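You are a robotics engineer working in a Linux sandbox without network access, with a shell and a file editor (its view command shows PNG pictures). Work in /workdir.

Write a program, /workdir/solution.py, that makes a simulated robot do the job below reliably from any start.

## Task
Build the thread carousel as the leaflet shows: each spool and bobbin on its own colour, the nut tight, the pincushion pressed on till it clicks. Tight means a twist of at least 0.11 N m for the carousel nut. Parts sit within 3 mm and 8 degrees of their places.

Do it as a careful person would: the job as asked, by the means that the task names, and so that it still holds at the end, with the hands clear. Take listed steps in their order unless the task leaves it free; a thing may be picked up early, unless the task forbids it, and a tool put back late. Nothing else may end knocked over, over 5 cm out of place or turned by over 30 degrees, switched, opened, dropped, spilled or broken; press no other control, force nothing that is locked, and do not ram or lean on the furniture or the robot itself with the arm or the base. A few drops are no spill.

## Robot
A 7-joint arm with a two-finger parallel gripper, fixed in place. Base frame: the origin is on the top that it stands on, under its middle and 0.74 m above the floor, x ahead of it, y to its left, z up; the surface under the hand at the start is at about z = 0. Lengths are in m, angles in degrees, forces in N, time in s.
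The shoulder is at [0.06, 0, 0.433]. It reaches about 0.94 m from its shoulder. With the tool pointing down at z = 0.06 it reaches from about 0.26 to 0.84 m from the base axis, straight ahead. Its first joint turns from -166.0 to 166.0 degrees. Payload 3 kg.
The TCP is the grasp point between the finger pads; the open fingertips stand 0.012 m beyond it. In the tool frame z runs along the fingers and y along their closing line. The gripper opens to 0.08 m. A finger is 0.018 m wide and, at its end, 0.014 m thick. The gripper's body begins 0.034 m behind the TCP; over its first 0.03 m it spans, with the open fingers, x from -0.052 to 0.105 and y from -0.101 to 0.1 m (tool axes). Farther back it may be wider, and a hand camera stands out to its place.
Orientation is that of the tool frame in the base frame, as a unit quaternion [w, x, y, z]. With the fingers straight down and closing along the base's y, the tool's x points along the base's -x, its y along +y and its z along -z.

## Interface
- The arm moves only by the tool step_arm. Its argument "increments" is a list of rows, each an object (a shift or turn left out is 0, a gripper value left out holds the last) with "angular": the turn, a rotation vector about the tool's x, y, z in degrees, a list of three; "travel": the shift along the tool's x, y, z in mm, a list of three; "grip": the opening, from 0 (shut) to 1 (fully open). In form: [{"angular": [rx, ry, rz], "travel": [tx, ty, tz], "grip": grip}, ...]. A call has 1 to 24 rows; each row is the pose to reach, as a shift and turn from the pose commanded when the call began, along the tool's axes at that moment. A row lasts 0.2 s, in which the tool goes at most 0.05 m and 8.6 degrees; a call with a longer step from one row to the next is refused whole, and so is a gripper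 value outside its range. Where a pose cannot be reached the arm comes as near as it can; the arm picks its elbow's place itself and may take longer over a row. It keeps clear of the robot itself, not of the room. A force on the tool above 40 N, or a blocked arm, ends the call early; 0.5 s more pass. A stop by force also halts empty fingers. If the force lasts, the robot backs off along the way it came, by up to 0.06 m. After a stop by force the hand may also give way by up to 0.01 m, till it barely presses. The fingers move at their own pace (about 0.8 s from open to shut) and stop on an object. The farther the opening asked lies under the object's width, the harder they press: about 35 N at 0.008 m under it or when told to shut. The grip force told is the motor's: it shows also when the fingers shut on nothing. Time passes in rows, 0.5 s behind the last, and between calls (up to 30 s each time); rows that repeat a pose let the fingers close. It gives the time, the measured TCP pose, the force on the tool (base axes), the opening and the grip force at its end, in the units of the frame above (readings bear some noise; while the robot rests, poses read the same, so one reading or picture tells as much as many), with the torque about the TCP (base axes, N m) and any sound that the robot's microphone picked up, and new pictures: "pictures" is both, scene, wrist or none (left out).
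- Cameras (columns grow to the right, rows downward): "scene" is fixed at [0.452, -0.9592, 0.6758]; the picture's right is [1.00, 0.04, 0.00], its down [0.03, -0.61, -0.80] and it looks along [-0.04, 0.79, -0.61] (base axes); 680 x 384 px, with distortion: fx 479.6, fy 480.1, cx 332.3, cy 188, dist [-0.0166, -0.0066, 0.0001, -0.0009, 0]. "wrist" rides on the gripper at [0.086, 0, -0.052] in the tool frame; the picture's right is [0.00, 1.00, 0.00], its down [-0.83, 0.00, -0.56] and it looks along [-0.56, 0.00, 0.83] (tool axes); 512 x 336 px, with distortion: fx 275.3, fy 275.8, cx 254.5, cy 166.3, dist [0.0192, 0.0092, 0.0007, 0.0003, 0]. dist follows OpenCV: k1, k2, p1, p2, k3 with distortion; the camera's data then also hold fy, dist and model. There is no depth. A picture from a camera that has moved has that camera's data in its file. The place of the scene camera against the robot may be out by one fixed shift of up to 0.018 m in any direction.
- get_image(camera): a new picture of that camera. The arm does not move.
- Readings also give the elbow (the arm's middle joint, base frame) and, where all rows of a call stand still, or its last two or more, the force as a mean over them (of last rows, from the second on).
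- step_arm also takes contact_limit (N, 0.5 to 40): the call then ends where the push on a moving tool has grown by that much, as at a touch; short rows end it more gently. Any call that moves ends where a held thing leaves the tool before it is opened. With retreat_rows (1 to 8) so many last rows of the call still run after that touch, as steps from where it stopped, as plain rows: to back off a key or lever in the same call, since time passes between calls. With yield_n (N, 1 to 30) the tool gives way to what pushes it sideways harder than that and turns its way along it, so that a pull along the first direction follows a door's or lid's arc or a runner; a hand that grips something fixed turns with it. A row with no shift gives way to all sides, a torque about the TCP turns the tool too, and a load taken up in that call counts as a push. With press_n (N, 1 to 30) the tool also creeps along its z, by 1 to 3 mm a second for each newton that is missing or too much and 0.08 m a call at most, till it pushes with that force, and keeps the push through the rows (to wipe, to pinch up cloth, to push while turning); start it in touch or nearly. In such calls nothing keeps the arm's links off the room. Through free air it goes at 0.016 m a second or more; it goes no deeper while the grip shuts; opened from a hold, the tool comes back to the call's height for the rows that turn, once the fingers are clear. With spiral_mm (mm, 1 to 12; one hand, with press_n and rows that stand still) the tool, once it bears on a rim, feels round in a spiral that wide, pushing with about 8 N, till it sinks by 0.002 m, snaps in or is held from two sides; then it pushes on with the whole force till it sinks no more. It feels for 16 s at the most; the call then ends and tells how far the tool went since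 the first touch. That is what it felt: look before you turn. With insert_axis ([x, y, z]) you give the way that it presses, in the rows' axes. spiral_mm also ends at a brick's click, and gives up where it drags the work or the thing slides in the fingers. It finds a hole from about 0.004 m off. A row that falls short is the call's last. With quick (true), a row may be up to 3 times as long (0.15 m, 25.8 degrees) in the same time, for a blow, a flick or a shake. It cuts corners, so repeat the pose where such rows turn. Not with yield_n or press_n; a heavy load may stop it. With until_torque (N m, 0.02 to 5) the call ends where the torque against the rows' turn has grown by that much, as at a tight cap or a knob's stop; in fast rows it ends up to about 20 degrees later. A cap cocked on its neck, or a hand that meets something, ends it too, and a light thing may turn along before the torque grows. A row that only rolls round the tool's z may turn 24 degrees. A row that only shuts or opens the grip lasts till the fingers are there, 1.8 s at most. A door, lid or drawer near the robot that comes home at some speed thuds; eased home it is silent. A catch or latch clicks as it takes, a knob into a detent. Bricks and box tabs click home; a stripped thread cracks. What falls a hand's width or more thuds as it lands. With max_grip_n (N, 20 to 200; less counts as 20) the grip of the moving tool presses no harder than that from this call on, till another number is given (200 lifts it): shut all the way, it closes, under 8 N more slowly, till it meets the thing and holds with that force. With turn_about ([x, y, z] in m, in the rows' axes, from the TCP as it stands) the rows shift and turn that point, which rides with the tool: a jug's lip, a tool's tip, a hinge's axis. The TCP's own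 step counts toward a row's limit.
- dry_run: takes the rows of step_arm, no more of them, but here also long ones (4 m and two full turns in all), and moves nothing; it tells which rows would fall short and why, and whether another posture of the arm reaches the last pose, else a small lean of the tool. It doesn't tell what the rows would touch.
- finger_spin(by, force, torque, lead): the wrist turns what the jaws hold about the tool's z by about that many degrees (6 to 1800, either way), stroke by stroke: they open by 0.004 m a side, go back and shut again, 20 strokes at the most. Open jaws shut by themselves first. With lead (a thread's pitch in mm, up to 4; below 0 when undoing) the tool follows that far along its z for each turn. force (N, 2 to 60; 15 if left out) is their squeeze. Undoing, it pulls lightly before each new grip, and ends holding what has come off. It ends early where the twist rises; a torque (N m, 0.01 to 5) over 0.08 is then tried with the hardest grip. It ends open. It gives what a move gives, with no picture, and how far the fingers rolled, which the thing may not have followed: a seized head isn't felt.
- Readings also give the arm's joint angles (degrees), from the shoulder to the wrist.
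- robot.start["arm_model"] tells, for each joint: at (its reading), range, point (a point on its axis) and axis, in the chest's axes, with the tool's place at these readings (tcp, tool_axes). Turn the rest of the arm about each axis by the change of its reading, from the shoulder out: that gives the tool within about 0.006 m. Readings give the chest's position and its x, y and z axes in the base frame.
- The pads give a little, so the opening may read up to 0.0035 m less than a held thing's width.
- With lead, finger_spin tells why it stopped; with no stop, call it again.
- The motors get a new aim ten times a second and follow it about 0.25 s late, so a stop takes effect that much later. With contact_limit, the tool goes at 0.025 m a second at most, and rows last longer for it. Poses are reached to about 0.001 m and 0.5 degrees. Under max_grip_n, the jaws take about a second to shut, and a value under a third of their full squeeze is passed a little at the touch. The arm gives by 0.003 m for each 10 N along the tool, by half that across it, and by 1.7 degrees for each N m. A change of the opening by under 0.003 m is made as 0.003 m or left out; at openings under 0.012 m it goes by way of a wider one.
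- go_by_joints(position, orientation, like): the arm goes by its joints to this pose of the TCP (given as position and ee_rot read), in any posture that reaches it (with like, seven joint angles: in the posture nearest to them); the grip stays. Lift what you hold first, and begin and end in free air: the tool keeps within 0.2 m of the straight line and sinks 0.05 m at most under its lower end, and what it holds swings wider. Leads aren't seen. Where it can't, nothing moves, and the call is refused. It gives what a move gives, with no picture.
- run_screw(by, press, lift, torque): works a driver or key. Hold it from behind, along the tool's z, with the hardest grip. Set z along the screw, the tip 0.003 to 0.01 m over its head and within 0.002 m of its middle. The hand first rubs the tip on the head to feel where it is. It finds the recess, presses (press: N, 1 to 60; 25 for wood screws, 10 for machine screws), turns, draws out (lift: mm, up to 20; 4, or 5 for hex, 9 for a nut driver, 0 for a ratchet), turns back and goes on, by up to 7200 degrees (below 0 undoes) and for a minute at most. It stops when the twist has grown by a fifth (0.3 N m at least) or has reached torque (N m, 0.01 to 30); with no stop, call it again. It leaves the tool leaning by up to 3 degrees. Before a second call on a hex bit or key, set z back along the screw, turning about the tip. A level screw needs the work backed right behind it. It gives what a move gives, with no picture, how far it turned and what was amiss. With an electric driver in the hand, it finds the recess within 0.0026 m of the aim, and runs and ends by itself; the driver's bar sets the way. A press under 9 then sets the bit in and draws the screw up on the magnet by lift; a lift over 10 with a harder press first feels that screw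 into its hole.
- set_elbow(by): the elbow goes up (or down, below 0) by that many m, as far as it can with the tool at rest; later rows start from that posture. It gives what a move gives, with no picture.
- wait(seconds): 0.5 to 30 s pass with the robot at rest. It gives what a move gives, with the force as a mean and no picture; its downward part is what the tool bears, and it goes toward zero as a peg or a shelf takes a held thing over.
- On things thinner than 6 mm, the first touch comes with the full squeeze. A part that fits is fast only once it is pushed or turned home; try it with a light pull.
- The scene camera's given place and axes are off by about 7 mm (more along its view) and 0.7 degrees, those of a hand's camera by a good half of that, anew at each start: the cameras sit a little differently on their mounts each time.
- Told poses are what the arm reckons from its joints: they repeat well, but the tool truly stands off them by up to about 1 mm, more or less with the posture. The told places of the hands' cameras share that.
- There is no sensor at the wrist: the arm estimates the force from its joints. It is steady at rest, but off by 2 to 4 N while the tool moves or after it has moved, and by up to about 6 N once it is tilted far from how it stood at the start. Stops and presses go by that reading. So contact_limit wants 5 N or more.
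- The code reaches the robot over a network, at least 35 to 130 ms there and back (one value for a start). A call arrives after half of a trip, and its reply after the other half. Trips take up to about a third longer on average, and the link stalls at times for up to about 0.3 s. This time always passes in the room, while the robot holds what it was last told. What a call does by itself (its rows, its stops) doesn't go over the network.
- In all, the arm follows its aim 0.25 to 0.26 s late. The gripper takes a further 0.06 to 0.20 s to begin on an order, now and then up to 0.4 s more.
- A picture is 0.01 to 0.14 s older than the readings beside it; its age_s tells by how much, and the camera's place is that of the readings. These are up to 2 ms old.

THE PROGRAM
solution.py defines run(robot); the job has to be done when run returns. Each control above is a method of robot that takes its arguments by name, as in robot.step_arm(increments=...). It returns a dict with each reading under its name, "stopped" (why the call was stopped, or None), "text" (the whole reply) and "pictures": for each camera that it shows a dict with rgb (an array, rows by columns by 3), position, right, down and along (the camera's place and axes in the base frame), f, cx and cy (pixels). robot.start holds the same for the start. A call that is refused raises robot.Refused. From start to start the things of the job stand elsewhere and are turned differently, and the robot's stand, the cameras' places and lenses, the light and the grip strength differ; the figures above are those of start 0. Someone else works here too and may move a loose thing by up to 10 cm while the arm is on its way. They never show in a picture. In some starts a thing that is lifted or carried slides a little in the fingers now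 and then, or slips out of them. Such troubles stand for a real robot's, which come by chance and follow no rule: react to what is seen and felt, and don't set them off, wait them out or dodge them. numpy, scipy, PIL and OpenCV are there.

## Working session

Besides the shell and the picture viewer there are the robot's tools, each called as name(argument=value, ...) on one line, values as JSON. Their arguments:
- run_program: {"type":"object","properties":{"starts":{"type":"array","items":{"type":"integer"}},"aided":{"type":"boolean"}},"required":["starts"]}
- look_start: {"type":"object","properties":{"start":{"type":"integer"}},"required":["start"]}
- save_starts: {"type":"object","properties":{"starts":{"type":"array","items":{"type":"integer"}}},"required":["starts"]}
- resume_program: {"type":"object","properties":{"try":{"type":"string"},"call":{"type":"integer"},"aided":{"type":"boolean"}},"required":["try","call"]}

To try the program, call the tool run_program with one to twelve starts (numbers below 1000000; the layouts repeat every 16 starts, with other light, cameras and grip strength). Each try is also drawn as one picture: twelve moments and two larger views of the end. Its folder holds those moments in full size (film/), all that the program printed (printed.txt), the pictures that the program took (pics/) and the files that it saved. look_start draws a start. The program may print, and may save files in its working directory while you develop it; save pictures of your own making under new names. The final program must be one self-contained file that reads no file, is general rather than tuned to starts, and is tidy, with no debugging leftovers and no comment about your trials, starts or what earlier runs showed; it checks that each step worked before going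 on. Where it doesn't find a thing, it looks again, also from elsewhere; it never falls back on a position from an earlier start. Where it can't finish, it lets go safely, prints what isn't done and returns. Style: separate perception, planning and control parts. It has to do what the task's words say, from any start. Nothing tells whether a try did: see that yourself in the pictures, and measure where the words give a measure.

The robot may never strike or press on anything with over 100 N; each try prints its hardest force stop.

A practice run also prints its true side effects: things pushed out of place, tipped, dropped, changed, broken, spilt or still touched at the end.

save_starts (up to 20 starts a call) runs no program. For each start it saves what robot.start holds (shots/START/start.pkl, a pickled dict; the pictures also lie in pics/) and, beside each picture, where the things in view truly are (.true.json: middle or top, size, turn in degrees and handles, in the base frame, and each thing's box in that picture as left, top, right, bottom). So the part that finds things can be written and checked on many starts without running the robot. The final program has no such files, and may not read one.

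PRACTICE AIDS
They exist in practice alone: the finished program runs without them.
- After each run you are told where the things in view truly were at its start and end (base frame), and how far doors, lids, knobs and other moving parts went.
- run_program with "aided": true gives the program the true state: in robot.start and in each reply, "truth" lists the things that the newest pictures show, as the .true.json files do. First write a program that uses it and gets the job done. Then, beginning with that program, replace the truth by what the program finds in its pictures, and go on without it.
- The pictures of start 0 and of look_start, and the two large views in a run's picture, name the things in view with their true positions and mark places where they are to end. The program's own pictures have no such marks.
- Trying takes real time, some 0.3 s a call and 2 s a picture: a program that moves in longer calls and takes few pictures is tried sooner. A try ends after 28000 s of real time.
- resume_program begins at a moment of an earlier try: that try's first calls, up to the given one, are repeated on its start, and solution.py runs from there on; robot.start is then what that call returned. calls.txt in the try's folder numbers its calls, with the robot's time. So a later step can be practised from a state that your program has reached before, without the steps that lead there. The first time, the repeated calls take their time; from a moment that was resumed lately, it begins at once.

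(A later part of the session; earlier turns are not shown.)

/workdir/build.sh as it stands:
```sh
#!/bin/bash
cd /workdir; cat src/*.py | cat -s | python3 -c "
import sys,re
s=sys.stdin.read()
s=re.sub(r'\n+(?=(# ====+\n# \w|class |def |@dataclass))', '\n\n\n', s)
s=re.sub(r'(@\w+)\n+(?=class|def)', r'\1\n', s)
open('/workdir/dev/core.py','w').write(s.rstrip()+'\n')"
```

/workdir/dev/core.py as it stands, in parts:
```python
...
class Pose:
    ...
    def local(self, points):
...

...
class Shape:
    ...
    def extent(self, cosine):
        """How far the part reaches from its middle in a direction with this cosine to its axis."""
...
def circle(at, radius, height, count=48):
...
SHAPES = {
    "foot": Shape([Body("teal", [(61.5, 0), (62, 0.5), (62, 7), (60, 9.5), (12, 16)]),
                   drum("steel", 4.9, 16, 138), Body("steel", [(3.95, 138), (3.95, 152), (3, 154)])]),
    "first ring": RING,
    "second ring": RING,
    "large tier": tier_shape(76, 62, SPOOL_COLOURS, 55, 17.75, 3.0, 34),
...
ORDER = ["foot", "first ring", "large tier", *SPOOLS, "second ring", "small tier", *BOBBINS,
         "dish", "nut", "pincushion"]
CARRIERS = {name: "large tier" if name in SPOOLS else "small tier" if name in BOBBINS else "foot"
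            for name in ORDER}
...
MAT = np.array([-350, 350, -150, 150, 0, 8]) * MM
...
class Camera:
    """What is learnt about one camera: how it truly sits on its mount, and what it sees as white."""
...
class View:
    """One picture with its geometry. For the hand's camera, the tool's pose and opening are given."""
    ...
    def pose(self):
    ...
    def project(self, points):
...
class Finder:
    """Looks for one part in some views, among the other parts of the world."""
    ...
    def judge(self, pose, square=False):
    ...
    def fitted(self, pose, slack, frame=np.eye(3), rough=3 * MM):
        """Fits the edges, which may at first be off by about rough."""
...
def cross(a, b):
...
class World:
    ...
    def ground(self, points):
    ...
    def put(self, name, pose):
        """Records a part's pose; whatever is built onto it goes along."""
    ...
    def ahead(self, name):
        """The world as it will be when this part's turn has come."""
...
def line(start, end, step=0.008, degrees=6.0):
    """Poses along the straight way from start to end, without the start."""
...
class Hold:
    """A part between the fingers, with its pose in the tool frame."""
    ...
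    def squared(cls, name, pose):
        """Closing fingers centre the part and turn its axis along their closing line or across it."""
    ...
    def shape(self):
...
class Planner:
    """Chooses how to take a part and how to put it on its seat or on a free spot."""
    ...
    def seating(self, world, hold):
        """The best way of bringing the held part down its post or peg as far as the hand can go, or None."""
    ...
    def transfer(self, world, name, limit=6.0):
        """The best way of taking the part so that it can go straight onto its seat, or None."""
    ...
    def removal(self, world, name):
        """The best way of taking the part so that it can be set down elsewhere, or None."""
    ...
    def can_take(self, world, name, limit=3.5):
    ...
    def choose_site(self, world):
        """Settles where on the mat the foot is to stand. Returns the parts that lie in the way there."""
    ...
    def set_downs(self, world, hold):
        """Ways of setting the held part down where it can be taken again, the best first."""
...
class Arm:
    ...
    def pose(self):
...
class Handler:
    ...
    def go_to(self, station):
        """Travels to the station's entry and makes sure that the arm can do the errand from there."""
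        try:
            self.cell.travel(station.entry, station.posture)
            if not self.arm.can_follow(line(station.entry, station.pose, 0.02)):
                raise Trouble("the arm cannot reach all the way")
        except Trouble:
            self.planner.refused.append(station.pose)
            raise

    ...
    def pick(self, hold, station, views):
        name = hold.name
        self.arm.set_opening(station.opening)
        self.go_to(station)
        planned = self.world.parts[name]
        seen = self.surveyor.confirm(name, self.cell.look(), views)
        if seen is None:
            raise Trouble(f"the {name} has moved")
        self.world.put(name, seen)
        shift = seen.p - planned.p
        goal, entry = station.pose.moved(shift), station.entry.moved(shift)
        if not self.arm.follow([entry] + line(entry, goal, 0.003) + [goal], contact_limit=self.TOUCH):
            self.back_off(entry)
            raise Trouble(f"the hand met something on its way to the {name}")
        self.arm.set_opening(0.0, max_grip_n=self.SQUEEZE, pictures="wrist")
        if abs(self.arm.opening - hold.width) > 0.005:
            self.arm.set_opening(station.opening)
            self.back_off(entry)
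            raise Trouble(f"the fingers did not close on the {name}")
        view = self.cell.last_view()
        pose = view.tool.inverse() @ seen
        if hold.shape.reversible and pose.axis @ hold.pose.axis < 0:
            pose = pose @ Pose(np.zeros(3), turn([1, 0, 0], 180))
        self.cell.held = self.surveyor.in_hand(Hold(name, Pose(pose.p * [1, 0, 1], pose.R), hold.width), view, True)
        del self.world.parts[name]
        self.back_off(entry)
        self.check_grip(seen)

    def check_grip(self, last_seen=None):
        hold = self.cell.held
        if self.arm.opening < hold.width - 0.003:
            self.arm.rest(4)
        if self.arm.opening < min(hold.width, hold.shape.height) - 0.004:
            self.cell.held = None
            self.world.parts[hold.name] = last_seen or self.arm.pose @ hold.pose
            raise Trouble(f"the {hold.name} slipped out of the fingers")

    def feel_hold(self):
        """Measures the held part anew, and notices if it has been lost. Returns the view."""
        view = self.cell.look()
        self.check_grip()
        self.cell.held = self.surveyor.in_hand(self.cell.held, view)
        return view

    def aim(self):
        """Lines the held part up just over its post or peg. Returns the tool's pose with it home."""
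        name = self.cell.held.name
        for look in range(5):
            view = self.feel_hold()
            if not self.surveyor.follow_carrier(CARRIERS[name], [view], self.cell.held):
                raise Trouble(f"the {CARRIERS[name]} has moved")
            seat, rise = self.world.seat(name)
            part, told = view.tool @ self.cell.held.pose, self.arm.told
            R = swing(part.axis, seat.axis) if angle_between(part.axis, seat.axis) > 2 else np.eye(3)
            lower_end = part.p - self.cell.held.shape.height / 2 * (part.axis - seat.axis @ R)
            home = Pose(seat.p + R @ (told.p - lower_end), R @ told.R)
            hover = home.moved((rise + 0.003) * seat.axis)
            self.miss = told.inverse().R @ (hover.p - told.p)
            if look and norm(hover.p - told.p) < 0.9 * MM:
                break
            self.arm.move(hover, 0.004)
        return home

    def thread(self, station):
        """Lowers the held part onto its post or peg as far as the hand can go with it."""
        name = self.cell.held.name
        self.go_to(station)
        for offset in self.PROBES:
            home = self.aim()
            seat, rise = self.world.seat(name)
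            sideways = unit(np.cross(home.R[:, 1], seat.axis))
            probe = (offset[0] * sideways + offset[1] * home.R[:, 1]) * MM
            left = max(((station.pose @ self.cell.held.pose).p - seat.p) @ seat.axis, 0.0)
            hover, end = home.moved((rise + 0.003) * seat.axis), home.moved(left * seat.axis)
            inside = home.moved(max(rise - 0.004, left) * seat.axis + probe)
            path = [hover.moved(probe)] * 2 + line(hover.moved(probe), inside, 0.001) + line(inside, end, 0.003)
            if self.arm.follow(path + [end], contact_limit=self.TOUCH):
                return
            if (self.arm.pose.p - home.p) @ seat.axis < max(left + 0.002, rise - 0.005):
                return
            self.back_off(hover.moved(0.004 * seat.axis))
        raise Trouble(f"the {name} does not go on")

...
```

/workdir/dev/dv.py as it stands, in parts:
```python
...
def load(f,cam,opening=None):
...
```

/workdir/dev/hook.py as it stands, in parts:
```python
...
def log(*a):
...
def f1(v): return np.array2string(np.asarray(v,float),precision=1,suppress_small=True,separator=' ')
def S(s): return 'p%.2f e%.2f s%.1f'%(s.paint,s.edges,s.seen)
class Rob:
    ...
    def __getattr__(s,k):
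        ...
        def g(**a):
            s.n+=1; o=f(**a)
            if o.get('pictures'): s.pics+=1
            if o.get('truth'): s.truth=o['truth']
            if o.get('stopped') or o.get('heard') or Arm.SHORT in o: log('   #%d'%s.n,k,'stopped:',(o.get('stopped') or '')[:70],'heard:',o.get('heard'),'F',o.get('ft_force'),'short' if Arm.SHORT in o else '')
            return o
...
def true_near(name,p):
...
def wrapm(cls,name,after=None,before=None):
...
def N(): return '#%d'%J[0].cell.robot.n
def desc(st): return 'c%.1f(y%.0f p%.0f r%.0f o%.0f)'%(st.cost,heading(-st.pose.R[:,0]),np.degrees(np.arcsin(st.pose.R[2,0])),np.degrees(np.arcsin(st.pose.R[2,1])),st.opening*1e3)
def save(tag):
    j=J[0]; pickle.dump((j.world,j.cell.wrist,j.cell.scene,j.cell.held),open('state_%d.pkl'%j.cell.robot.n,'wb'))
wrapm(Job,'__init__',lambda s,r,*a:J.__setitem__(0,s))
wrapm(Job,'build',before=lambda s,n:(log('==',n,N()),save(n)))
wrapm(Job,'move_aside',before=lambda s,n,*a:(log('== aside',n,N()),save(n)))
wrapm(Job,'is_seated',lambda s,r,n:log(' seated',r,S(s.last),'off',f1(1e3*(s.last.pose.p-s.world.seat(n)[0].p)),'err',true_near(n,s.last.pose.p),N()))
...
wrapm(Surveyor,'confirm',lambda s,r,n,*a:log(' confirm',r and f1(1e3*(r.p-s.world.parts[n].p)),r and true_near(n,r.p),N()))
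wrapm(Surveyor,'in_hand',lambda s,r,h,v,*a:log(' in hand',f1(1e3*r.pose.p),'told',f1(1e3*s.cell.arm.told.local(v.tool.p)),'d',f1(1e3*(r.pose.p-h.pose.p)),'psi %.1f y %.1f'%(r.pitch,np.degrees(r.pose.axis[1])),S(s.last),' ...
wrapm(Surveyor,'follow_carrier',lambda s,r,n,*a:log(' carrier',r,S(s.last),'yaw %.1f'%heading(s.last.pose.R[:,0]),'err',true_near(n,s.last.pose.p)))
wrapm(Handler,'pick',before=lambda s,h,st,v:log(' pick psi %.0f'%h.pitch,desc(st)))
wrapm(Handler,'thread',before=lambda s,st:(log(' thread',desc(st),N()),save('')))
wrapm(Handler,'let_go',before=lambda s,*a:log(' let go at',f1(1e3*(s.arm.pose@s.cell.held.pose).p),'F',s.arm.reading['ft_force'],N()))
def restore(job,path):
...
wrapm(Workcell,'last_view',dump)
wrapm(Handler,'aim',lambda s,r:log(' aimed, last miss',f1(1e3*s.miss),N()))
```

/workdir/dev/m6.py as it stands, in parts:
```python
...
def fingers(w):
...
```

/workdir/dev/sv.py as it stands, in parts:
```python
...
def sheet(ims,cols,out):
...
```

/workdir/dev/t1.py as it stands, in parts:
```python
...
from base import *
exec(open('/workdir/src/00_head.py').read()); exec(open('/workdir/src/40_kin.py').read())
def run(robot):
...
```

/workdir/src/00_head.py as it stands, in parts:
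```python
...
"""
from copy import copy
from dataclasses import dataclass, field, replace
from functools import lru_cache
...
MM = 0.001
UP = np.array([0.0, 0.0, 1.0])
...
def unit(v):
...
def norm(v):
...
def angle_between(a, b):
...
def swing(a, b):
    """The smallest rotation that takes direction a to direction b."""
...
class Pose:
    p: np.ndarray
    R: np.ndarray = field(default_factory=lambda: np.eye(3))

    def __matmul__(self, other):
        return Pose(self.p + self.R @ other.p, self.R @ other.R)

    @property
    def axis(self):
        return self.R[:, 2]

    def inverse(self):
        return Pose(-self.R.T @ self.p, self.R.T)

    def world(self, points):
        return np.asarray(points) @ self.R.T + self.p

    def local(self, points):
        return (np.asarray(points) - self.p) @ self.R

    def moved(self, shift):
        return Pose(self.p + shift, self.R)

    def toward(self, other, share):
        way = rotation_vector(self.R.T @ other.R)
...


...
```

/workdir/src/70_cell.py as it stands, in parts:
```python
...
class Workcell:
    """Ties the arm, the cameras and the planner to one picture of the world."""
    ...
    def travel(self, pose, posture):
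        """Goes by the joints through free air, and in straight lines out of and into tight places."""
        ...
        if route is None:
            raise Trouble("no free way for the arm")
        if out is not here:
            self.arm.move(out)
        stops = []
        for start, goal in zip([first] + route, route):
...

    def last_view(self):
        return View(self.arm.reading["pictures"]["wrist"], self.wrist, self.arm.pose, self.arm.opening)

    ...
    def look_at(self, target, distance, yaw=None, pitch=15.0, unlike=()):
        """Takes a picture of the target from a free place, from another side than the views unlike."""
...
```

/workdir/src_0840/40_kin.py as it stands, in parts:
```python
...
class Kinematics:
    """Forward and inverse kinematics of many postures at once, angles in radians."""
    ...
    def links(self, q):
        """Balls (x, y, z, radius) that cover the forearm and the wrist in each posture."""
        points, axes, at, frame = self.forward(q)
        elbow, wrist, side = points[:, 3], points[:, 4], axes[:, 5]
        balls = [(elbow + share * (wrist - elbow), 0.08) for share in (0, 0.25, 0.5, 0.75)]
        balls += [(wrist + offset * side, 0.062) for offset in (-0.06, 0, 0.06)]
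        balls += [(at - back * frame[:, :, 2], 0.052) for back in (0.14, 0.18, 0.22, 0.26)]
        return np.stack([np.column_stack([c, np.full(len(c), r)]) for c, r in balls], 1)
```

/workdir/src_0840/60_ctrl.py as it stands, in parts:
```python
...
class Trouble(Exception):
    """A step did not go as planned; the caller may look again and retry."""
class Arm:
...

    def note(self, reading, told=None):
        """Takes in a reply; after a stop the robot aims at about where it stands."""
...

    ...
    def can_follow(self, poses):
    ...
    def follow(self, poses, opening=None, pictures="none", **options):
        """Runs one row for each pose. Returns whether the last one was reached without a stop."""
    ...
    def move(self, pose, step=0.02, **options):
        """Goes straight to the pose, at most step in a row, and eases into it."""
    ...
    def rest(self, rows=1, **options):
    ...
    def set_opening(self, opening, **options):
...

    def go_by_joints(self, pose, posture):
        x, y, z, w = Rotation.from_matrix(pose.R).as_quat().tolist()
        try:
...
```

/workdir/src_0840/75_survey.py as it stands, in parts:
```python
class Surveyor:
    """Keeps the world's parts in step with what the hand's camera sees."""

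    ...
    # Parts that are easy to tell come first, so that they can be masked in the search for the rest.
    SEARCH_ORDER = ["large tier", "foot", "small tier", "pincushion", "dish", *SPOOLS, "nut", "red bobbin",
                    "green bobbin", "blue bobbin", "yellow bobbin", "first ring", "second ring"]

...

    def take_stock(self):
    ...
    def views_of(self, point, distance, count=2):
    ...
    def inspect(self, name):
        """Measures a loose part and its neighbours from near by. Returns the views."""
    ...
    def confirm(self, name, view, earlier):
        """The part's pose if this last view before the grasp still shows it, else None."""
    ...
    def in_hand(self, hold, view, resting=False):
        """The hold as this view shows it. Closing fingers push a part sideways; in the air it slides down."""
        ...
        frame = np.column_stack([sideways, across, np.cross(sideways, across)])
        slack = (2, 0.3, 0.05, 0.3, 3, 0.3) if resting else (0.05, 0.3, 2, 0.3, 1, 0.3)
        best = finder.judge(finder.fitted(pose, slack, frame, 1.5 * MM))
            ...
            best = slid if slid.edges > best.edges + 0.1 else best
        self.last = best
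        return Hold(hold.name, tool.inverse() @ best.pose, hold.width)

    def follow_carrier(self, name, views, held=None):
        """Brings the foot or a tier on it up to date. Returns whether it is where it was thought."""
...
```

```bash
cd /workdir && python3 - <<'EOF'
p='/workdir/src/40_kin.py'; s=open(p).read()
old=s[s.index("        elbow, wrist, side = points"):s.index("        balls += [(at - back")]
new='''        elbow, wrist, along, side = points[:, 3], points[:, 4], axes[:, 4], axes[:, 5]
        balls = [(elbow, 0.09)] + [(wrist - back * along, 0.066) for back in (0.07, 0.14, 0.21, 0.28)]
        balls += [(wrist - back * along + offset * side, 0.05) for back in (0.07, 0.14) for offset in (-0.06, 0.06)]
        balls += [(wrist + offset * side, 0.062) for offset in (-0.06, 0, 0.06)]
'''
s=s.replace(old,new); open(p,'w').write(s)
EOF
./build.sh; cd dev; export OMP_NUM_THREADS=1 OPENBLAS_NUM_THREADS=1; ls ../runs/014_start24/film | head -30; cat > links.py <<'EOF'
from sv import *
ims=[]
for s in range(16):
    st=pickle.load(open(f'/workdir/shots/{s}/start.pkl','rb')); K=Kinematics(st); v=View(st['pictures']['scene'],Camera())
    B=K.links(np.radians(st['joint angles']))[0]; im=v.rgb[...,::-1].copy(); u=v.project(B[:,:3])
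    if u[8][1]<40: continue
    for b,c in zip(B,u): cv2.circle(im,tuple(int(x) for x in c),int(b[3]*v.f[0]/v.pose.local(b[:3])[2]),(255,0,255),1)
    ims.append(im)
print(len(ims)); sheet(ims[:4],2,'a.png')
EOF
python3 links.py; python3 why.py 17:nut
```

```text
00_0s.png
01_39s.png
02_75s.png
03_120s.png
04_174s.png
05_218s.png
06_305s.png
07_383s.png
08_527s.png
09_724s.png
10_804s.png
11_917s.png
0
17:nut [0.845 0.306 0.023] r 0.90 foot [0.56 0.16 0.09] mat [0.289 0.118 0.023] yaw 1.2999999999986998 axis [0. 0. 1.] leaf [0.041 0.18  0.002] [(0.272, 'red spool'), (0.276, 'orange spool')]
3672 8
c1.6(y-119 p45 r0 o43) [ 8. 83. 22. 50. 36. 24. 94.] [ 8.9 -5.2]
     5 [0.63 0.15 0.17 0.05] [0.56 0.16 0.14] [0.028 1.    0.006]
c1.7(y-119 p55 r0 o43) [ 1. 86. 36. 52. 41. 20. 78.] [-10.4 -22.2]
     5 [0.61 0.16 0.16 0.05] [0.56 0.16 0.14] [0.028 1.    0.006]
c2.2(y-119 p45 r0 o37) [ 8. 83. 22. 50. 36. 24. 94.] [ 8.9 -5.2]
     5 [0.63 0.15 0.17 0.05] [0.56 0.16 0.14] [0.028 1.    0.006]
c2.3(y-119 p55 r0 o37) [ 1. 86. 36. 52. 41. 20. 78.] [-10.4 -22.2]
     5 [0.61 0.16 0.16 0.05] [0.56 0.16 0.14] [0.028 1.    0.006]
c2.6(y-119 p45 r0 o43) [ 1. 75. 26. 66. 40. 19. 85.] [ 5.6 -5.3]
     5 [0.63 0.15 0.17 0.05] [0.56 0.16 0.14] [0.028 1.    0.006]
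c2.7(y-119 p55 r0 o43) [-9. 81. 41. 67. 44. 16. 68.] False
20736 54
c2.0(y-109 p45 r6 o43) [ 6. 82. 26. 55. 34. 18. 86.] [  3.2 -10.4]
     5 [0.62 0.15 0.17 0.05] [0.56 0.16 0.14] [0.028 1.    0.006]
c2.1(y61 p-28 r-8 o43) [ 17.  80.   8.  52.  12.  22. -52.] [44.5 26.6]
     1 [0.64 0.21 0.22 0.07] [0.56 0.16 0.14] [0.028 1.    0.006]
c2.2(y-109 p55 r5 o43) [-1. 86. 39. 55. 38. 17. 71.] [-13.7 -24.7]
     5 [0.61 0.16 0.16 0.05] [0.56 0.16 0.14] [0.028 1.    0.006]
c2.2(y-109 p36 r7 o43) [14. 80. 13. 52. 31. 23. 99.] [23.3  7.8]
     5 [0.63 0.15 0.18 0.05] [0.56 0.16 0.14] [0.028 1.    0.006]
c2.3(y-129 p55 r-5 o43) [ 2. 86. 33. 50. 44. 23. 83.] False
c2.6(y-159 p36 r-7 o43) [   9.   81.   18.   57.   -7.    9. -191.] [15.2 -1. ]
     1 [0.63 0.2  0.2  0.07] [0.56 0.16 0.14] [0.028 1.    0.006]Traceback (most recent call last):
  File "/workdir/dev/links.py", line 9, in <module>
    print(len(ims)); sheet(ims[:4],2,'a.png')
                     ~~~~~^^^^^^^^^^^^^^^^^^^
  File "/workdir/dev/sv.py", line 10, in sheet
    h,w=ims[0].shape[:2]; ims=list(ims)+[np.zeros_like(ims[0])]*(-len(ims)%cols)
        ~~~^^^
IndexError: list index out of range
```

```bash
cd /workdir && cat > src/80_handle.py <<'EOF'

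# =============================================================================
# Handling the parts
# =============================================================================

class Handler:
    """Takes parts, puts them on the post or a peg, and sets them down."""

    SQUEEZE = 25
    TOUCH = 6
    PROBES = ((0, 0), (0, 0), (0.9, 0), (-0.9, 0), (0, 0.9), (0, -0.9), (1.8, 0), (-1.8, 0))
    # How far onto its post or peg a part has to be before a touch means that it is on.
    ENTERED = {"nut": 1.1 * MM}
    PITCH_MM = 1.25
    TIGHT = 0.18
    PRESS = 33

    def __init__(self, cell, surveyor, planner):
        self.cell, self.arm, self.world = cell, cell.arm, cell.world
        self.surveyor, self.planner = surveyor, planner

    def go_to(self, station):
        """Travels to the station's entry and makes sure that the arm can do the errand from there."""
        try:
            self.cell.travel(station.entry, station.posture)
            if not self.arm.can_follow(line(station.entry, station.pose, 0.02)):
                raise Trouble("the arm cannot reach all the way")
        except Trouble:
            self.check_grip()
            self.planner.refused.append(station.pose)
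            raise

    def back_off(self, pose):
        self.arm.move(pose, 0.012)

    def pick(self, station, views):
        name = station.hold.name
        self.arm.set_opening(station.opening)
        self.go_to(station)
        planned = self.world.parts[name]
        seen = self.surveyor.confirm(name, self.cell.look(), views)
        if seen is None:
            raise Trouble(f"the {name} has moved")
        self.world.put(name, seen)
        goal, entry = station.pose.moved(seen.p - planned.p), station.entry.moved(seen.p - planned.p)
        if not self.arm.follow([entry] + line(entry, goal, 0.003) + [goal], contact_limit=self.TOUCH):
            self.back_off(entry)
            self.planner.refused.append(station.pose)
            raise Trouble(f"the hand met something on its way to the {name}")
        self.arm.set_opening(0.0, max_grip_n=self.SQUEEZE, pictures="wrist")
        if abs(self.arm.opening - station.hold.width) > 0.005:
            self.arm.set_opening(station.opening)
            self.back_off(entry)
            raise Trouble(f"the fingers did not close on the {name}")
        view = self.cell.last_view()
        self.cell.held = self.surveyor.in_hand(Hold.squared(name, view.tool.inverse() @ seen), view, resting=True)
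        del self.world.parts[name]
        self.back_off(entry)
        self.check_grip()

    def check_grip(self):
        """Notices a part that has left the fingers, and expects it on the ground under the hand."""
        hold = self.cell.held
        if hold is None:
            return
        self.arm.rest(3)
        if self.arm.opening < hold.width - 0.004:
            self.cell.held = None
            pose = self.arm.pose @ hold.pose
            pose.p[2] = self.world.ground(pose.p) + hold.shape.extent(pose.axis[2])
            self.world.parts[hold.name] = pose
            raise Trouble(f"the {hold.name} slipped out of the fingers")

    def feel_hold(self):
        """Measures the held part anew, and notices if it has been lost. Returns the view."""
        view = self.cell.look()
        if self.arm.opening < self.cell.held.width - 0.003:
            self.check_grip()
        self.cell.held = self.surveyor.in_hand(self.cell.held, view)
        return view

    def aim(self):
        """Lines the held part up just over its post or peg. Returns the tool's pose with it home."""
        name = self.cell.held.name
        for look in range(5):
            view = self.feel_hold()
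            if not self.surveyor.follow_carrier(CARRIERS[name], [view], self.cell.held):
                raise Trouble(f"the {CARRIERS[name]} has moved")
            seat, rise = self.world.seat(name)
            part, told = view.tool @ self.cell.held.pose, self.arm.told
            R = swing(part.axis, seat.axis) if angle_between(part.axis, seat.axis) > 2 else np.eye(3)
            lower_end = part.p - self.cell.held.shape.height / 2 * (part.axis - seat.axis @ R)
            home = Pose(seat.p + R @ (told.p - lower_end), R @ told.R)
            hover = home.moved((rise + 0.003) * seat.axis)
            if look and norm(hover.p - told.p) < 0.9 * MM:
                break
            self.arm.move(hover, 0.004)
        return home

    def thread(self, station):
        """Lowers the held part onto its post or peg as far as the hand can go with it."""
        name = self.cell.held.name
        touch = self.TOUCH + 4 * (name == "pincushion")
        self.go_to(station)
        for offset in self.PROBES:
            home = self.aim()
            seat, rise = self.world.seat(name)
            sideways = unit(np.cross(home.R[:, 1], seat.axis))
            probe = (offset[0] * sideways + offset[1] * home.R[:, 1]) * MM
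            left = max(((station.pose @ self.cell.held.pose).p - seat.p) @ seat.axis, 0.0)
            hover, end = home.moved((rise + 0.003) * seat.axis), home.moved(left * seat.axis)
            inside = home.moved(max(rise - 0.004, left) * seat.axis + probe)
            path = [hover.moved(probe)] * 2 + line(hover.moved(probe), inside, 0.001) + line(inside, end, 0.003)
            if self.arm.follow(path + [end], contact_limit=touch):
                return
            if (self.arm.pose.p - home.p) @ seat.axis < max(left + 0.002, rise - self.ENTERED.get(name, 0.005)):
                return
            self.back_off(hover.moved(0.004 * seat.axis))
        raise Trouble(f"the {name} does not go on")

    def press_home(self):
        """Pushes the held part along the post till it clicks."""
        axis = self.world.parts["foot"].axis
        start, self.arm.heard = self.arm.told, []
        for depth in np.arange(0.002, 0.022, 0.002):
            self.arm.move(start.moved(-depth * axis), 0.001)
            if self.arm.heard or self.arm.force @ axis > self.PRESS:
                break
        clicked = bool(self.arm.heard)
        self.arm.move(Pose(self.arm.pose.p, start.R), 0.002)
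        return clicked

    def screw_down(self):
        """Turns the nut on its thread till it is tight, with the tool along the post."""
        seat, hold = self.world.seat("nut")[0], self.cell.held
        self.world.parts["nut"], self.cell.held = self.arm.pose @ hold.pose, None
        for turns in (180, 900, 900, 900):
            tight = self.arm.spin(turns, self.TIGHT, self.PITCH_MM)
            along = (self.arm.pose.p - seat.p) @ seat.axis
            self.arm.move(Pose(seat.p + along * seat.axis, swing(self.arm.told.axis, -seat.axis) @ self.arm.told.R))
            if tight and self.arm.spin(30, self.TIGHT, self.PITCH_MM):
                return True
        return False

    def let_go(self, opening, back):
        hold = self.cell.held
        if hold:
            self.arm.set_opening(opening)
            self.world.parts[hold.name], self.cell.held = self.arm.pose @ hold.pose, None
        self.back_off(self.arm.told.moved(back))

    def install(self):
        """Puts the held part on its seat. Returns whether it is fast there, if it has to be."""
        name = self.cell.held.name
        station = self.planner.seating(self.world, self.cell.held)
        if station is None:
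            raise Trouble(f"the {name} cannot be put on as it is held")
        self.thread(station)
        fast = self.screw_down() if name == "nut" else self.press_home() if name == "pincushion" else True
        self.let_go(station.opening, station.back + 0.01 * UP)
        self.world.parts[name].p = self.world.seat(name)[0].p
        return fast

    def set_down(self):
        name = self.cell.held.name
        for station in self.planner.set_downs(self.world, self.cell.held)[:4]:
            try:
                self.go_to(station)
            except Trouble:
                if self.cell.held is None:
                    raise
                continue
            self.feel_hold()
            self.arm.follow(line(station.entry, station.pose, 0.003) + [station.pose], contact_limit=self.TOUCH)
            self.let_go(station.opening, station.back)
            return
        raise Trouble(f"there is no place for the {name}")
EOF
cat > src/90_job.py <<'EOF'

# =============================================================================
# The job
# =============================================================================

class Job:
    """Takes the leaflet's steps in their order and checks each before the next."""

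    ROUNDS = 12

    def __init__(self, robot):
        self.cell = Workcell(robot)
        self.world = self.cell.world
        self.planner = Planner(self.cell.kinematics)
        self.surveyor = Surveyor(self.cell)
        self.handler = Handler(self.cell, self.surveyor, self.planner)

    def run(self):
        self.surveyor.take_stock()
        self.persist(self.stand, "foot")
        for name in ORDER[1:]:
            if name == "large tier":
                self.make_room()
            self.persist(self.build, name)
        self.cell.park()

    def persist(self, step, name):
        """Repeats a step till it reports success, emptying the hand after each trouble."""
        for _ in range(self.ROUNDS):
            try:
                self.handler.check_grip()
                if self.cell.held:
                    self.handler.set_down()
                if step(name):
                    return
            except Trouble as trouble:
                print(f"{name}: {trouble}")
        raise Trouble(f"no attempt at the {name} succeeded")

    def stand(self, name):
        """Sees to it that the foot stands level and wholly on the mat."""
        views = self.surveyor.inspect(name)
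        pose = self.world.parts[name]
        if pose.axis[2] > 0.9999 and (self.world.ground(pose.p + circle((0, 0), 0.055, 0)) == MAT[5]).all():
            self.world.built.append(name)
            return True
        in_the_way = self.planner.choose_site(self.world)
        if in_the_way:
            self.move_aside(in_the_way[0])
        else:
            self.move_aside(name, views)
        return False

    def make_room(self):
        """Moves away the parts that the tiers would shut in."""
        for name in ORDER[3:]:
            if not self.planner.can_take(self.world.ahead(name), name):
                self.persist(self.move_aside, name)

    def move_aside(self, name, views=None, patience=2):
        """Puts the part on a free spot, or else a neighbour that is in its way. Returns whether the former."""
        views = views or self.surveyor.inspect(name)
        pick = self.planner.removal(self.world, name)
        if pick:
            self.handler.pick(pick, views)
            self.handler.set_down()
            return True
        blocker = patience and self.planner.blocker(self.world, name)
        if not blocker:
            raise Trouble(f"there is no way to take the {name}")
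        self.move_aside(blocker, patience=patience - 1)
        return False

    def build(self, name):
        views = self.surveyor.inspect(name)
        pick = self.planner.transfer(self.world, name)
        if pick is None:
            self.move_aside(name, views)
            return False
        self.handler.pick(pick, views)
        fast = self.handler.install()
        return self.is_seated(name) and fast

    def is_seated(self, name):
        seat = self.world.seat(name)[0]
        views = self.surveyor.views_of(seat.p, 0.17 + SHAPES[name].radius)
        self.surveyor.follow_carrier(CARRIERS[name], views)
        seat = self.world.seat(name)[0]
        guess = Pose(seat.p, swing(self.world.parts[name].axis, seat.axis) @ self.world.parts[name].R)
        finder = Finder(self.world, name, views, aloft=True)
        sighting = finder.judge(finder.fitted(guess, (3, 3, 3, 3, 3, 20)))
        if sighting.sure and norm(sighting.pose.p - seat.p) < 2.5 * MM:
            self.world.parts[name] = Pose(seat.p, swing(sighting.pose.axis, seat.axis) @ sighting.pose.R)
            self.world.built.append(name)
            return True
        return False

    def give_up(self, trouble):
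        """Empties the hand where nothing can fall, clears the work, and says what is left."""
        print(f"Stopped: {trouble}.")
        with suppress(Trouble):
            if self.cell.held:
                self.handler.set_down()
            self.cell.park()
        print("Not done:", ", ".join(name for name in ORDER if name not in self.world.built))


def run(robot):
    job = Job(robot)
    try:
        job.run()
    except (Trouble, robot.Refused) as trouble:
        job.give_up(trouble)
EOF
python3 - <<'EOF'
p='/workdir/src/00_head.py'; s=open(p).read()
s=s.replace("from copy import copy\n","from contextlib import suppress\nfrom copy import copy\n"); open(p,'w').write(s)
p='/workdir/src/60_ctrl.py'; s=open(p).read()
s=s.replace('''    def note(self''','''    @property
    def force(self):
        return np.array(self.reading.get("mean force") or self.reading["ft_force"])

    def note(self''')
s=s.replace('''    def go_by_joints(self''','''    def spin(self, angle, torque, lead_mm):
        """Screws on what stands between the fingers. Returns whether the twist rose to the torque."""
        self.note(self.robot.finger_spin(by=angle, force=15, torque=torque, lead=lead_mm))
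        return "rose to the torque" in (self.reading["stopped"] or "")

    def go_by_joints(self''')
open(p,'w').write(s)
p='/workdir/src/70_cell.py'; s=open(p).read()
s=s.replace('''        if out is not here:
            self.arm.move(out)
''','''        if out is not here and not self.arm.move(out):
            raise Trouble("the arm stopped as it drew back")
''')
s=s.replace('''    def last_view(self):''','''    def park(self):
        """Leaves the hand well clear of the work."""
        if self.world.mat is not None:
            self.look_at(self.world.mat.p, 0.45)

    def last_view(self):''')
open(p,'w').write(s)
p='/workdir/src/75_survey.py'; s=open(p).read()
s=s.replace("        self.last = best\n","")
s=s.replace("return Hold(hold.name, tool.inverse() @ best.pose, hold.width)","return Hold(hold.name, tool.inverse() @ best.pose)")
s=s.replace("slack = (2, 0.3, 0.05, 0.3, 3, 0.3) if resting","slack = (2, 0.3, 0.05, 0.3, 0.5, 0.3) if resting")
open(p,'w').write(s)
p='/workdir/dev/hook.py'; s=open(p).read()
s=s.replace("wrapm(Job,'__init__'","LAST=[None]\nwrapm(Finder,'judge',lambda s,r,*a,**k:LAST.__setitem__(0,r))\nwrapm(Job,'__init__'")
s=s.replace("before=lambda s,n,*a:(log('== aside'","before=lambda s,n,*a,**k:(log('== aside'")
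s=s.replace("lambda s,r,h,v,*a:log(' in hand'","lambda s,r,h,v,*a,**k:log(' in hand'")
s=s.replace("S(s.last),'o%.1f'%(1e3*s.cell.arm.opening),'err',true_near(h.name,s.last.pose.p)","S(Finder(s.world,h.name,[v],aloft=True).judge(v.tool@r.pose)),'o%.1f'%(1e3*s.cell.arm.opening),'err',true_near(h.name,(v.tool@r.pose).p)")
s=s.replace("s.last","LAST[0]")
s=s.replace("before=lambda s,h,st,v:log(' pick psi %.0f'%h.pitch,desc(st))","before=lambda s,st,v:log(' pick psi %.0f'%st.hold.pitch,'ends'*st.hold.by_ends,desc(st))")
s=s.replace("before=lambda s,*a:log(' let go at'","before=lambda s,*a:s.cell.held and log(' let go at'")
s=s.replace("wrapm(Handler,'aim',lambda s,r:log(' aimed, last miss',f1(1e3*s.miss),N()))","""wrapm(Arm,'spin',lambda s,r,*a:log(' spin',a,r,'rolled',s.reading.get('fingers rolled'),f1(1e3*s.pose.p),'F',s.reading['ft_force'],N()))
wrapm(Handler,'press_home',lambda s,r:log(' pressed',r,s.arm.heard,f1(1e3*s.arm.pose.p),'F',s.arm.reading['ft_force'],N()),lambda s:log(' press',f1(1e3*s.arm.pose.p)))
wrapm(Job,'stand',before=lambda s,n:(log('== stand',N()),save(n)))
wrapm(Job,'run',lambda s,r:log('DONE',N(),'t',s.cell.arm.reading['t']))
def run(robot):
    core.run(Rob(robot))""")
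s=s.replace("(o.get('stopped') or '')[:70]","(o.get('stopped') or '')[:110]")
open(p,'w').write(s)
EOF
./build.sh; cat > solution.py <<'EOF'
import sys; sys.path.insert(0,'/workdir/dev')
from hook import run
EOF
python3 -c "import solution"
```

```text
(no output)
```

run_program(starts=[34,43], aided=true)

```text
start 34: the program ran to its end; ended at 1340 s after 658 calls; force stops 0; side effects: none; picture: runs/020_start34/film.png
truly, at the start (base frame, m): carousel foot middle [0.469, -0.182, 0.085], turned -45.0 degrees; bearing ring middle [0.542, -0.333, 0.012], turned 90.0 degrees; large tier middle [0.635, -0.256, 0.039], turned -45.0 degrees; cotton spool middle [0.289, -0.236, 0.014], turned -37.0 degrees; cotton spool middle [0.407, -0.302, 0.029], turned 30.0 degrees; cotton spool middle [0.259, -0.139, 0.029], turned 113.0 degrees; cotton spool middle [0.372, -0.224, 0.029], turned 56.0 degrees; cotton spool middle [0.28, 0.048, 0.029], turned 54.0 degrees; cotton spool middle [0.369, 0.056, 0.029], turned 53.0 degrees; small tier middle [0.469, -0.033, 0.026], turned -45.0 degrees; machine bobbin middle [0.666, -0.122, 0.006], turned -32.0 degrees; machine bobbin middle [0.53, -0.317, 0.019], turned -153.0 degrees; machine bobbin middle [0.727, -0.357, 0.014], turned -140.0 degrees; machine bobbin middle [0.518, -0.282, 0.014], turned 132.0 degrees; button dish middle [0.564, -0.108, 0.014], turned -45.0 degrees; carousel nut middle [0.811, -0.242, 0.015], turned -47.0 degrees
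truly, at the end (base frame, m): large tier middle [0.469, -0.182, 0.063], turned -81.0 degrees; cotton spool middle [0.523, -0.174, 0.061], turned -171.0 degrees; cotton spool middle [0.415, -0.19, 0.061], turned -32.0 degrees; cotton spool middle [0.503, -0.225, 0.061], turned -156.0 degrees; cotton spool middle [0.489, -0.131, 0.061], turned 153.0 degrees; cotton spool middle [0.45, -0.234, 0.061], turned -27.0 degrees; small tier middle [0.469, -0.182, 0.12], turned 99.0 degrees; machine bobbin middle [0.474, -0.218, 0.116], turned 56.0 degrees; machine bobbin middle [0.504, -0.177, 0.116], turned -171.0 degrees; machine bobbin middle [0.433, -0.188, 0.116], turned -141.0 degrees; button dish middle [0.469, -0.182, 0.144], turned 63.0 degrees; carousel nut middle [0.469, -0.182, 0.166], turned 49.0 degrees; round pincushion middle [0.469, -0.182, 0.191], turned -105.0 degrees; carousel project board middle [0.483, -0.168, 0.013], turned -45.0 degrees; leaflet middle [0.679, 0.056, 0.133], turned -47.0 degrees

start 43: the program ran to its end; ended at 1327 s after 637 calls; force stops 0; side effects: none; picture: runs/020_start43/film.png
truly, at the start (base frame, m): carousel foot middle [0.1, 0.309, 0.083], turned -83.0 degrees; bearing ring middle [0.244, 0.352, 0.012], turned -117.0 degrees; bearing ring middle [0.238, 0.503, 0.012], turned 175.0 degrees; large tier middle [0.318, 0.17, 0.039], turned -90.0 degrees; cotton spool middle [0.197, 0.559, 0.029], turned -134.0 degrees; cotton spool middle [0.258, 0.453, 0.029], turned 167.0 degrees; cotton spool middle [0.109, 0.441, 0.021], turned -107.0 degrees; cotton spool middle [0.09, 0.513, 0.014], turned -83.0 degrees; cotton spool middle [0.388, 0.641, 0.029], turned 16.0 degrees; cotton spool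 middle [0.305, 0.64, 0.029], turned 176.0 degrees; small tier middle [0.358, 0.445, 0.026], turned -90.0 degrees; machine bobbin middle [0.433, 0.166, 0.01], turned 62.0 degrees; machine bobbin middle [0.44, 0.059, 0.01], turned 96.0 degrees; machine bobbin middle [0.234, 0.068, 0.014], turned 96.0 degrees; machine bobbin middle [0.259, 0.315, 0.014], turned -82.0 degrees; button dish middle [0.373, 0.325, 0.014], turned -90.0 degrees
truly, at the end (base frame, m): large tier middle [0.196, 0.378, 0.062], turned -65.0 degrees; cotton spool middle [0.246, 0.402, 0.06], turned 33.0 degrees; cotton spool middle [0.146, 0.355, 0.06], turned 161.0 degrees; cotton spool middle [0.151, 0.409, 0.06], turned 28.0 degrees; cotton spool middle [0.241, 0.347, 0.06], turned -4.0 degrees; cotton spool middle [0.2, 0.433, 0.06], turned 72.0 degrees; cotton spool middle [0.192, 0.323, 0.06], turned 46.0 degrees; small tier middle [0.196, 0.379, 0.119], turned -74.0 degrees; machine bobbin middle [0.186, 0.414, 0.115], turned -19.0 degrees; machine bobbin middle [0.161, 0.369, 0.115], turned 138.0 degrees; machine bobbin middle [0.23, 0.389, 0.115], turned 100.0 degrees; machine bobbin middle [0.205, 0.344, 0.115], turned -88.0 degrees; button dish middle [0.196, 0.378, 0.143], turned 112.0 degrees; carousel nut middle [0.196, 0.379, 0.166], turned 99.0 degrees; round pincushion middle [0.196, 0.379, 0.19], turned 139.0 degrees; carousel project board middle [0.273, 0.34, 0.012], turned -90.0 degrees
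```

```bash
cd /workdir; cat > dev/brief.sh <<'EOF'
#!/bin/bash
# the unusual lines of a run's log
for d in "$@"; do echo "--- $d"; grep -E '!!|#[0-9]+ (step_arm|go_by|finger)|aside|again|False|DONE|spin|press|stock|stand|None ' /workdir/runs/$d/log.txt | cut -c1-${W:-170}; done
EOF
chmod +x dev/brief.sh; dev/brief.sh 020_start34 020_start43
```

```text
--- 020_start34
  39 stock #31 mount [ 1.8 -1.3 -3.1]
  39 == stand #31
  52 == aside first ring #39
  60 == aside red bobbin #39
 109    #84 step_arm stopped:  heard: thud F [-0.3, 0.0, 0.8] 
 381    #362 step_arm stopped: stopped in row 10: the force on the tool changed by as much as was asked; the commanded pose now lies on the r heard: None F [-1.6, 0.0, 0.
 444    #420 step_arm stopped: stopped in row 7: the force on the tool changed by as much as was asked; the commanded pose now lies on the ro heard: None F [-0.7, -1.4, 0
 456    #425 step_arm stopped: stopped in row 7: the force on the tool changed by as much as was asked; the commanded pose now lies on the ro heard: None F [0.2, 0.9, 2.7
 464    #430 step_arm stopped: stopped in row 8: the force on the tool changed by as much as was asked; the commanded pose now lies on the ro heard: None F [-1.3, 0.3, 1.
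 475    #435 step_arm stopped: stopped in row 5: the force on the tool changed by as much as was asked; the commanded pose now lies on the ro heard: None F [-0.7, 1.8, 1.
 489    #442 step_arm stopped: stopped in row 7: the force on the tool changed by as much as was asked; the commanded pose now lies on the ro heard: None F [-0.1, 0.8, 2.
 503    #447 step_arm stopped: stopped in row 7: the force on the tool changed by as much as was asked; the commanded pose now lies on the ro heard: None F [-1.1, 0.0, -0
 513    #452 step_arm stopped: stopped in row 13: the force on the tool changed by as much as was asked; the commanded pose now lies on the r heard: None F [-0.7, 0.3, 0.
 598    #541 step_arm stopped: stopped in row 18: the force on the tool changed by as much as was asked; the commanded pose now lies on the r heard: None F [-1.9, 0.6, 2.
 606 == aside nut #552
 627    #566 step_arm stopped: stopped in row 20: the force on the tool changed by as much as was asked; the commanded pose now lies on the r heard: None F [-1.5, 0.3, 1.
 632 == aside nut #572
 680    #609 step_arm stopped: stopped in row 11: the force on the tool changed by as much as was asked; the commanded pose now lies on the r heard: None F [-1.4, 0.3, 1.
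 711  spin (180, 0.18, 1.25) False rolled 180.0 [ 468.4 -181.6  176.7] F [-1.7, 0.5, 0.5] #610
 807  spin (900, 0.18, 1.25) False rolled 900.0 [ 468.  -181.5  172.7] F [-1.6, 1.0, 1.7] #612
 904  spin (900, 0.18, 1.25) False rolled 900.0 [ 468.2 -181.9  168.6] F [-1.2, 0.8, 2.1] #614
 943    #616 finger_spin stopped: the twist at the wrist rose to the torque asked for heard: None F [0.3, 0.6, 2.3] 
 943  spin (900, 0.18, 1.25) True rolled 165.0 [ 468.3 -181.8  167.4] F [0.3, 0.6, 2.3] #616
 961    #618 finger_spin stopped: the twist at the wrist rose to the torque asked for heard: None F [-0.9, 0.2, 1.4] 
 961  spin (30, 0.18, 1.25) True rolled 0.0 [ 467.9 -181.8  167.3] F [-0.9, 0.2, 1.4] #618
 985  press [ 469.6 -182.7  199.3]
 999    #648 step_arm stopped:  heard: snap F [-7.9, 3.2, 19.6] 
1004  pressed True ['snap'] [ 469.6 -182.3  197.7] F [-4.1, -0.1, 2.4] #649
1010 DONE #658 t 1339.5
--- 020_start43
  40 stock #28 mount [ 1.   0.9 -1.7]
  40 == stand #28
  49 == aside second ring #32
  55  confirm None None #40
  55 !! foot: the second ring has moved
  55 == stand #40
  59 == aside second ring #45
  74    #62 step_arm stopped: stopped in row 12: the force on the tool changed by as much as was asked; the commanded pose now lies on the r heard: None F [-0.9, 0.5, 0.0
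  75 == stand #64
  78 == aside foot #68
  93 == stand #83
 118    #111 step_arm stopped:  heard: thud F [-1.3, -0.2, 0.3] 
 189    #171 step_arm stopped: stopped in row 19: the force on the tool changed by as much as was asked; the commanded pose now lies on the r heard: None F [-0.1, 0.4, 1.
 204    #190 step_arm stopped: stopped in row 5: the held thing left the tool; the commanded pose is now the measured one heard: None F [0.4, 0.4, -0.9] 
 204 !! orange spool: the orange spool slipped out of the fingers
 387    #383 step_arm stopped: stopped in row 10: the force on the tool changed by as much as was asked; the commanded pose now lies on the r heard: None F [-0.5, 0.8, -0
 553    #564 step_arm stopped: stopped in row 9: the force on the tool changed by as much as was asked; the commanded pose now lies on the ro heard: None F [0.0, 0.7, 0.6
 561    #571 step_arm stopped: stopped in row 9: the force on the tool changed by as much as was asked; the commanded pose now lies on the ro heard: None F [-1.1, 1.4, 0.
 569    #576 step_arm stopped: stopped in row 11: the force on the tool changed by as much as was asked; the commanded pose now lies on the r heard: None F [-3.2, 2.1, -2
 588  spin (180, 0.18, 1.25) False rolled 180.0 [196.1 378.4 177. ] F [-0.9, 0.9, -0.5] #577
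 710  spin (900, 0.18, 1.25) False rolled 900.0 [195.7 378.4 174.7] F [-0.8, -0.3, -0.5] #579
 825  spin (900, 0.18, 1.25) False rolled 900.0 [196.3 378.5 171.5] F [-1.0, 0.8, -0.8] #581
 867    #583 finger_spin stopped: the twist at the wrist rose to the torque asked for heard: None F [0.3, 0.7, -0.4] 
 867  spin (900, 0.18, 1.25) True rolled 163.0 [195.9 378.4 171.1] F [0.3, 0.7, -0.4] #583
 889    #585 finger_spin stopped: the twist at the wrist rose to the torque asked for heard: None F [-1.5, 1.1, -0.6] 
 889  spin (30, 0.18, 1.25) True rolled 2.0 [196.  378.8 171.1] F [-1.5, 1.1, -0.6] #585
 902    #602 step_arm stopped: stopped in row 6: the held thing left the tool; the commanded pose is now the measured one heard: None F [-0.8, 1.6, -1.6] 
 903 !! pincushion: the pincushion slipped out of the fingers
 923  press [196.5 379.  199.2]
 935    #627 step_arm stopped:  heard: snap F [-6.6, -4.8, 19.0] 
 940  pressed True ['snap'] [196.2 379.2 198.1] F [-0.6, -0.5, 0.5] #628
 946 DONE #637 t 1327.0
```

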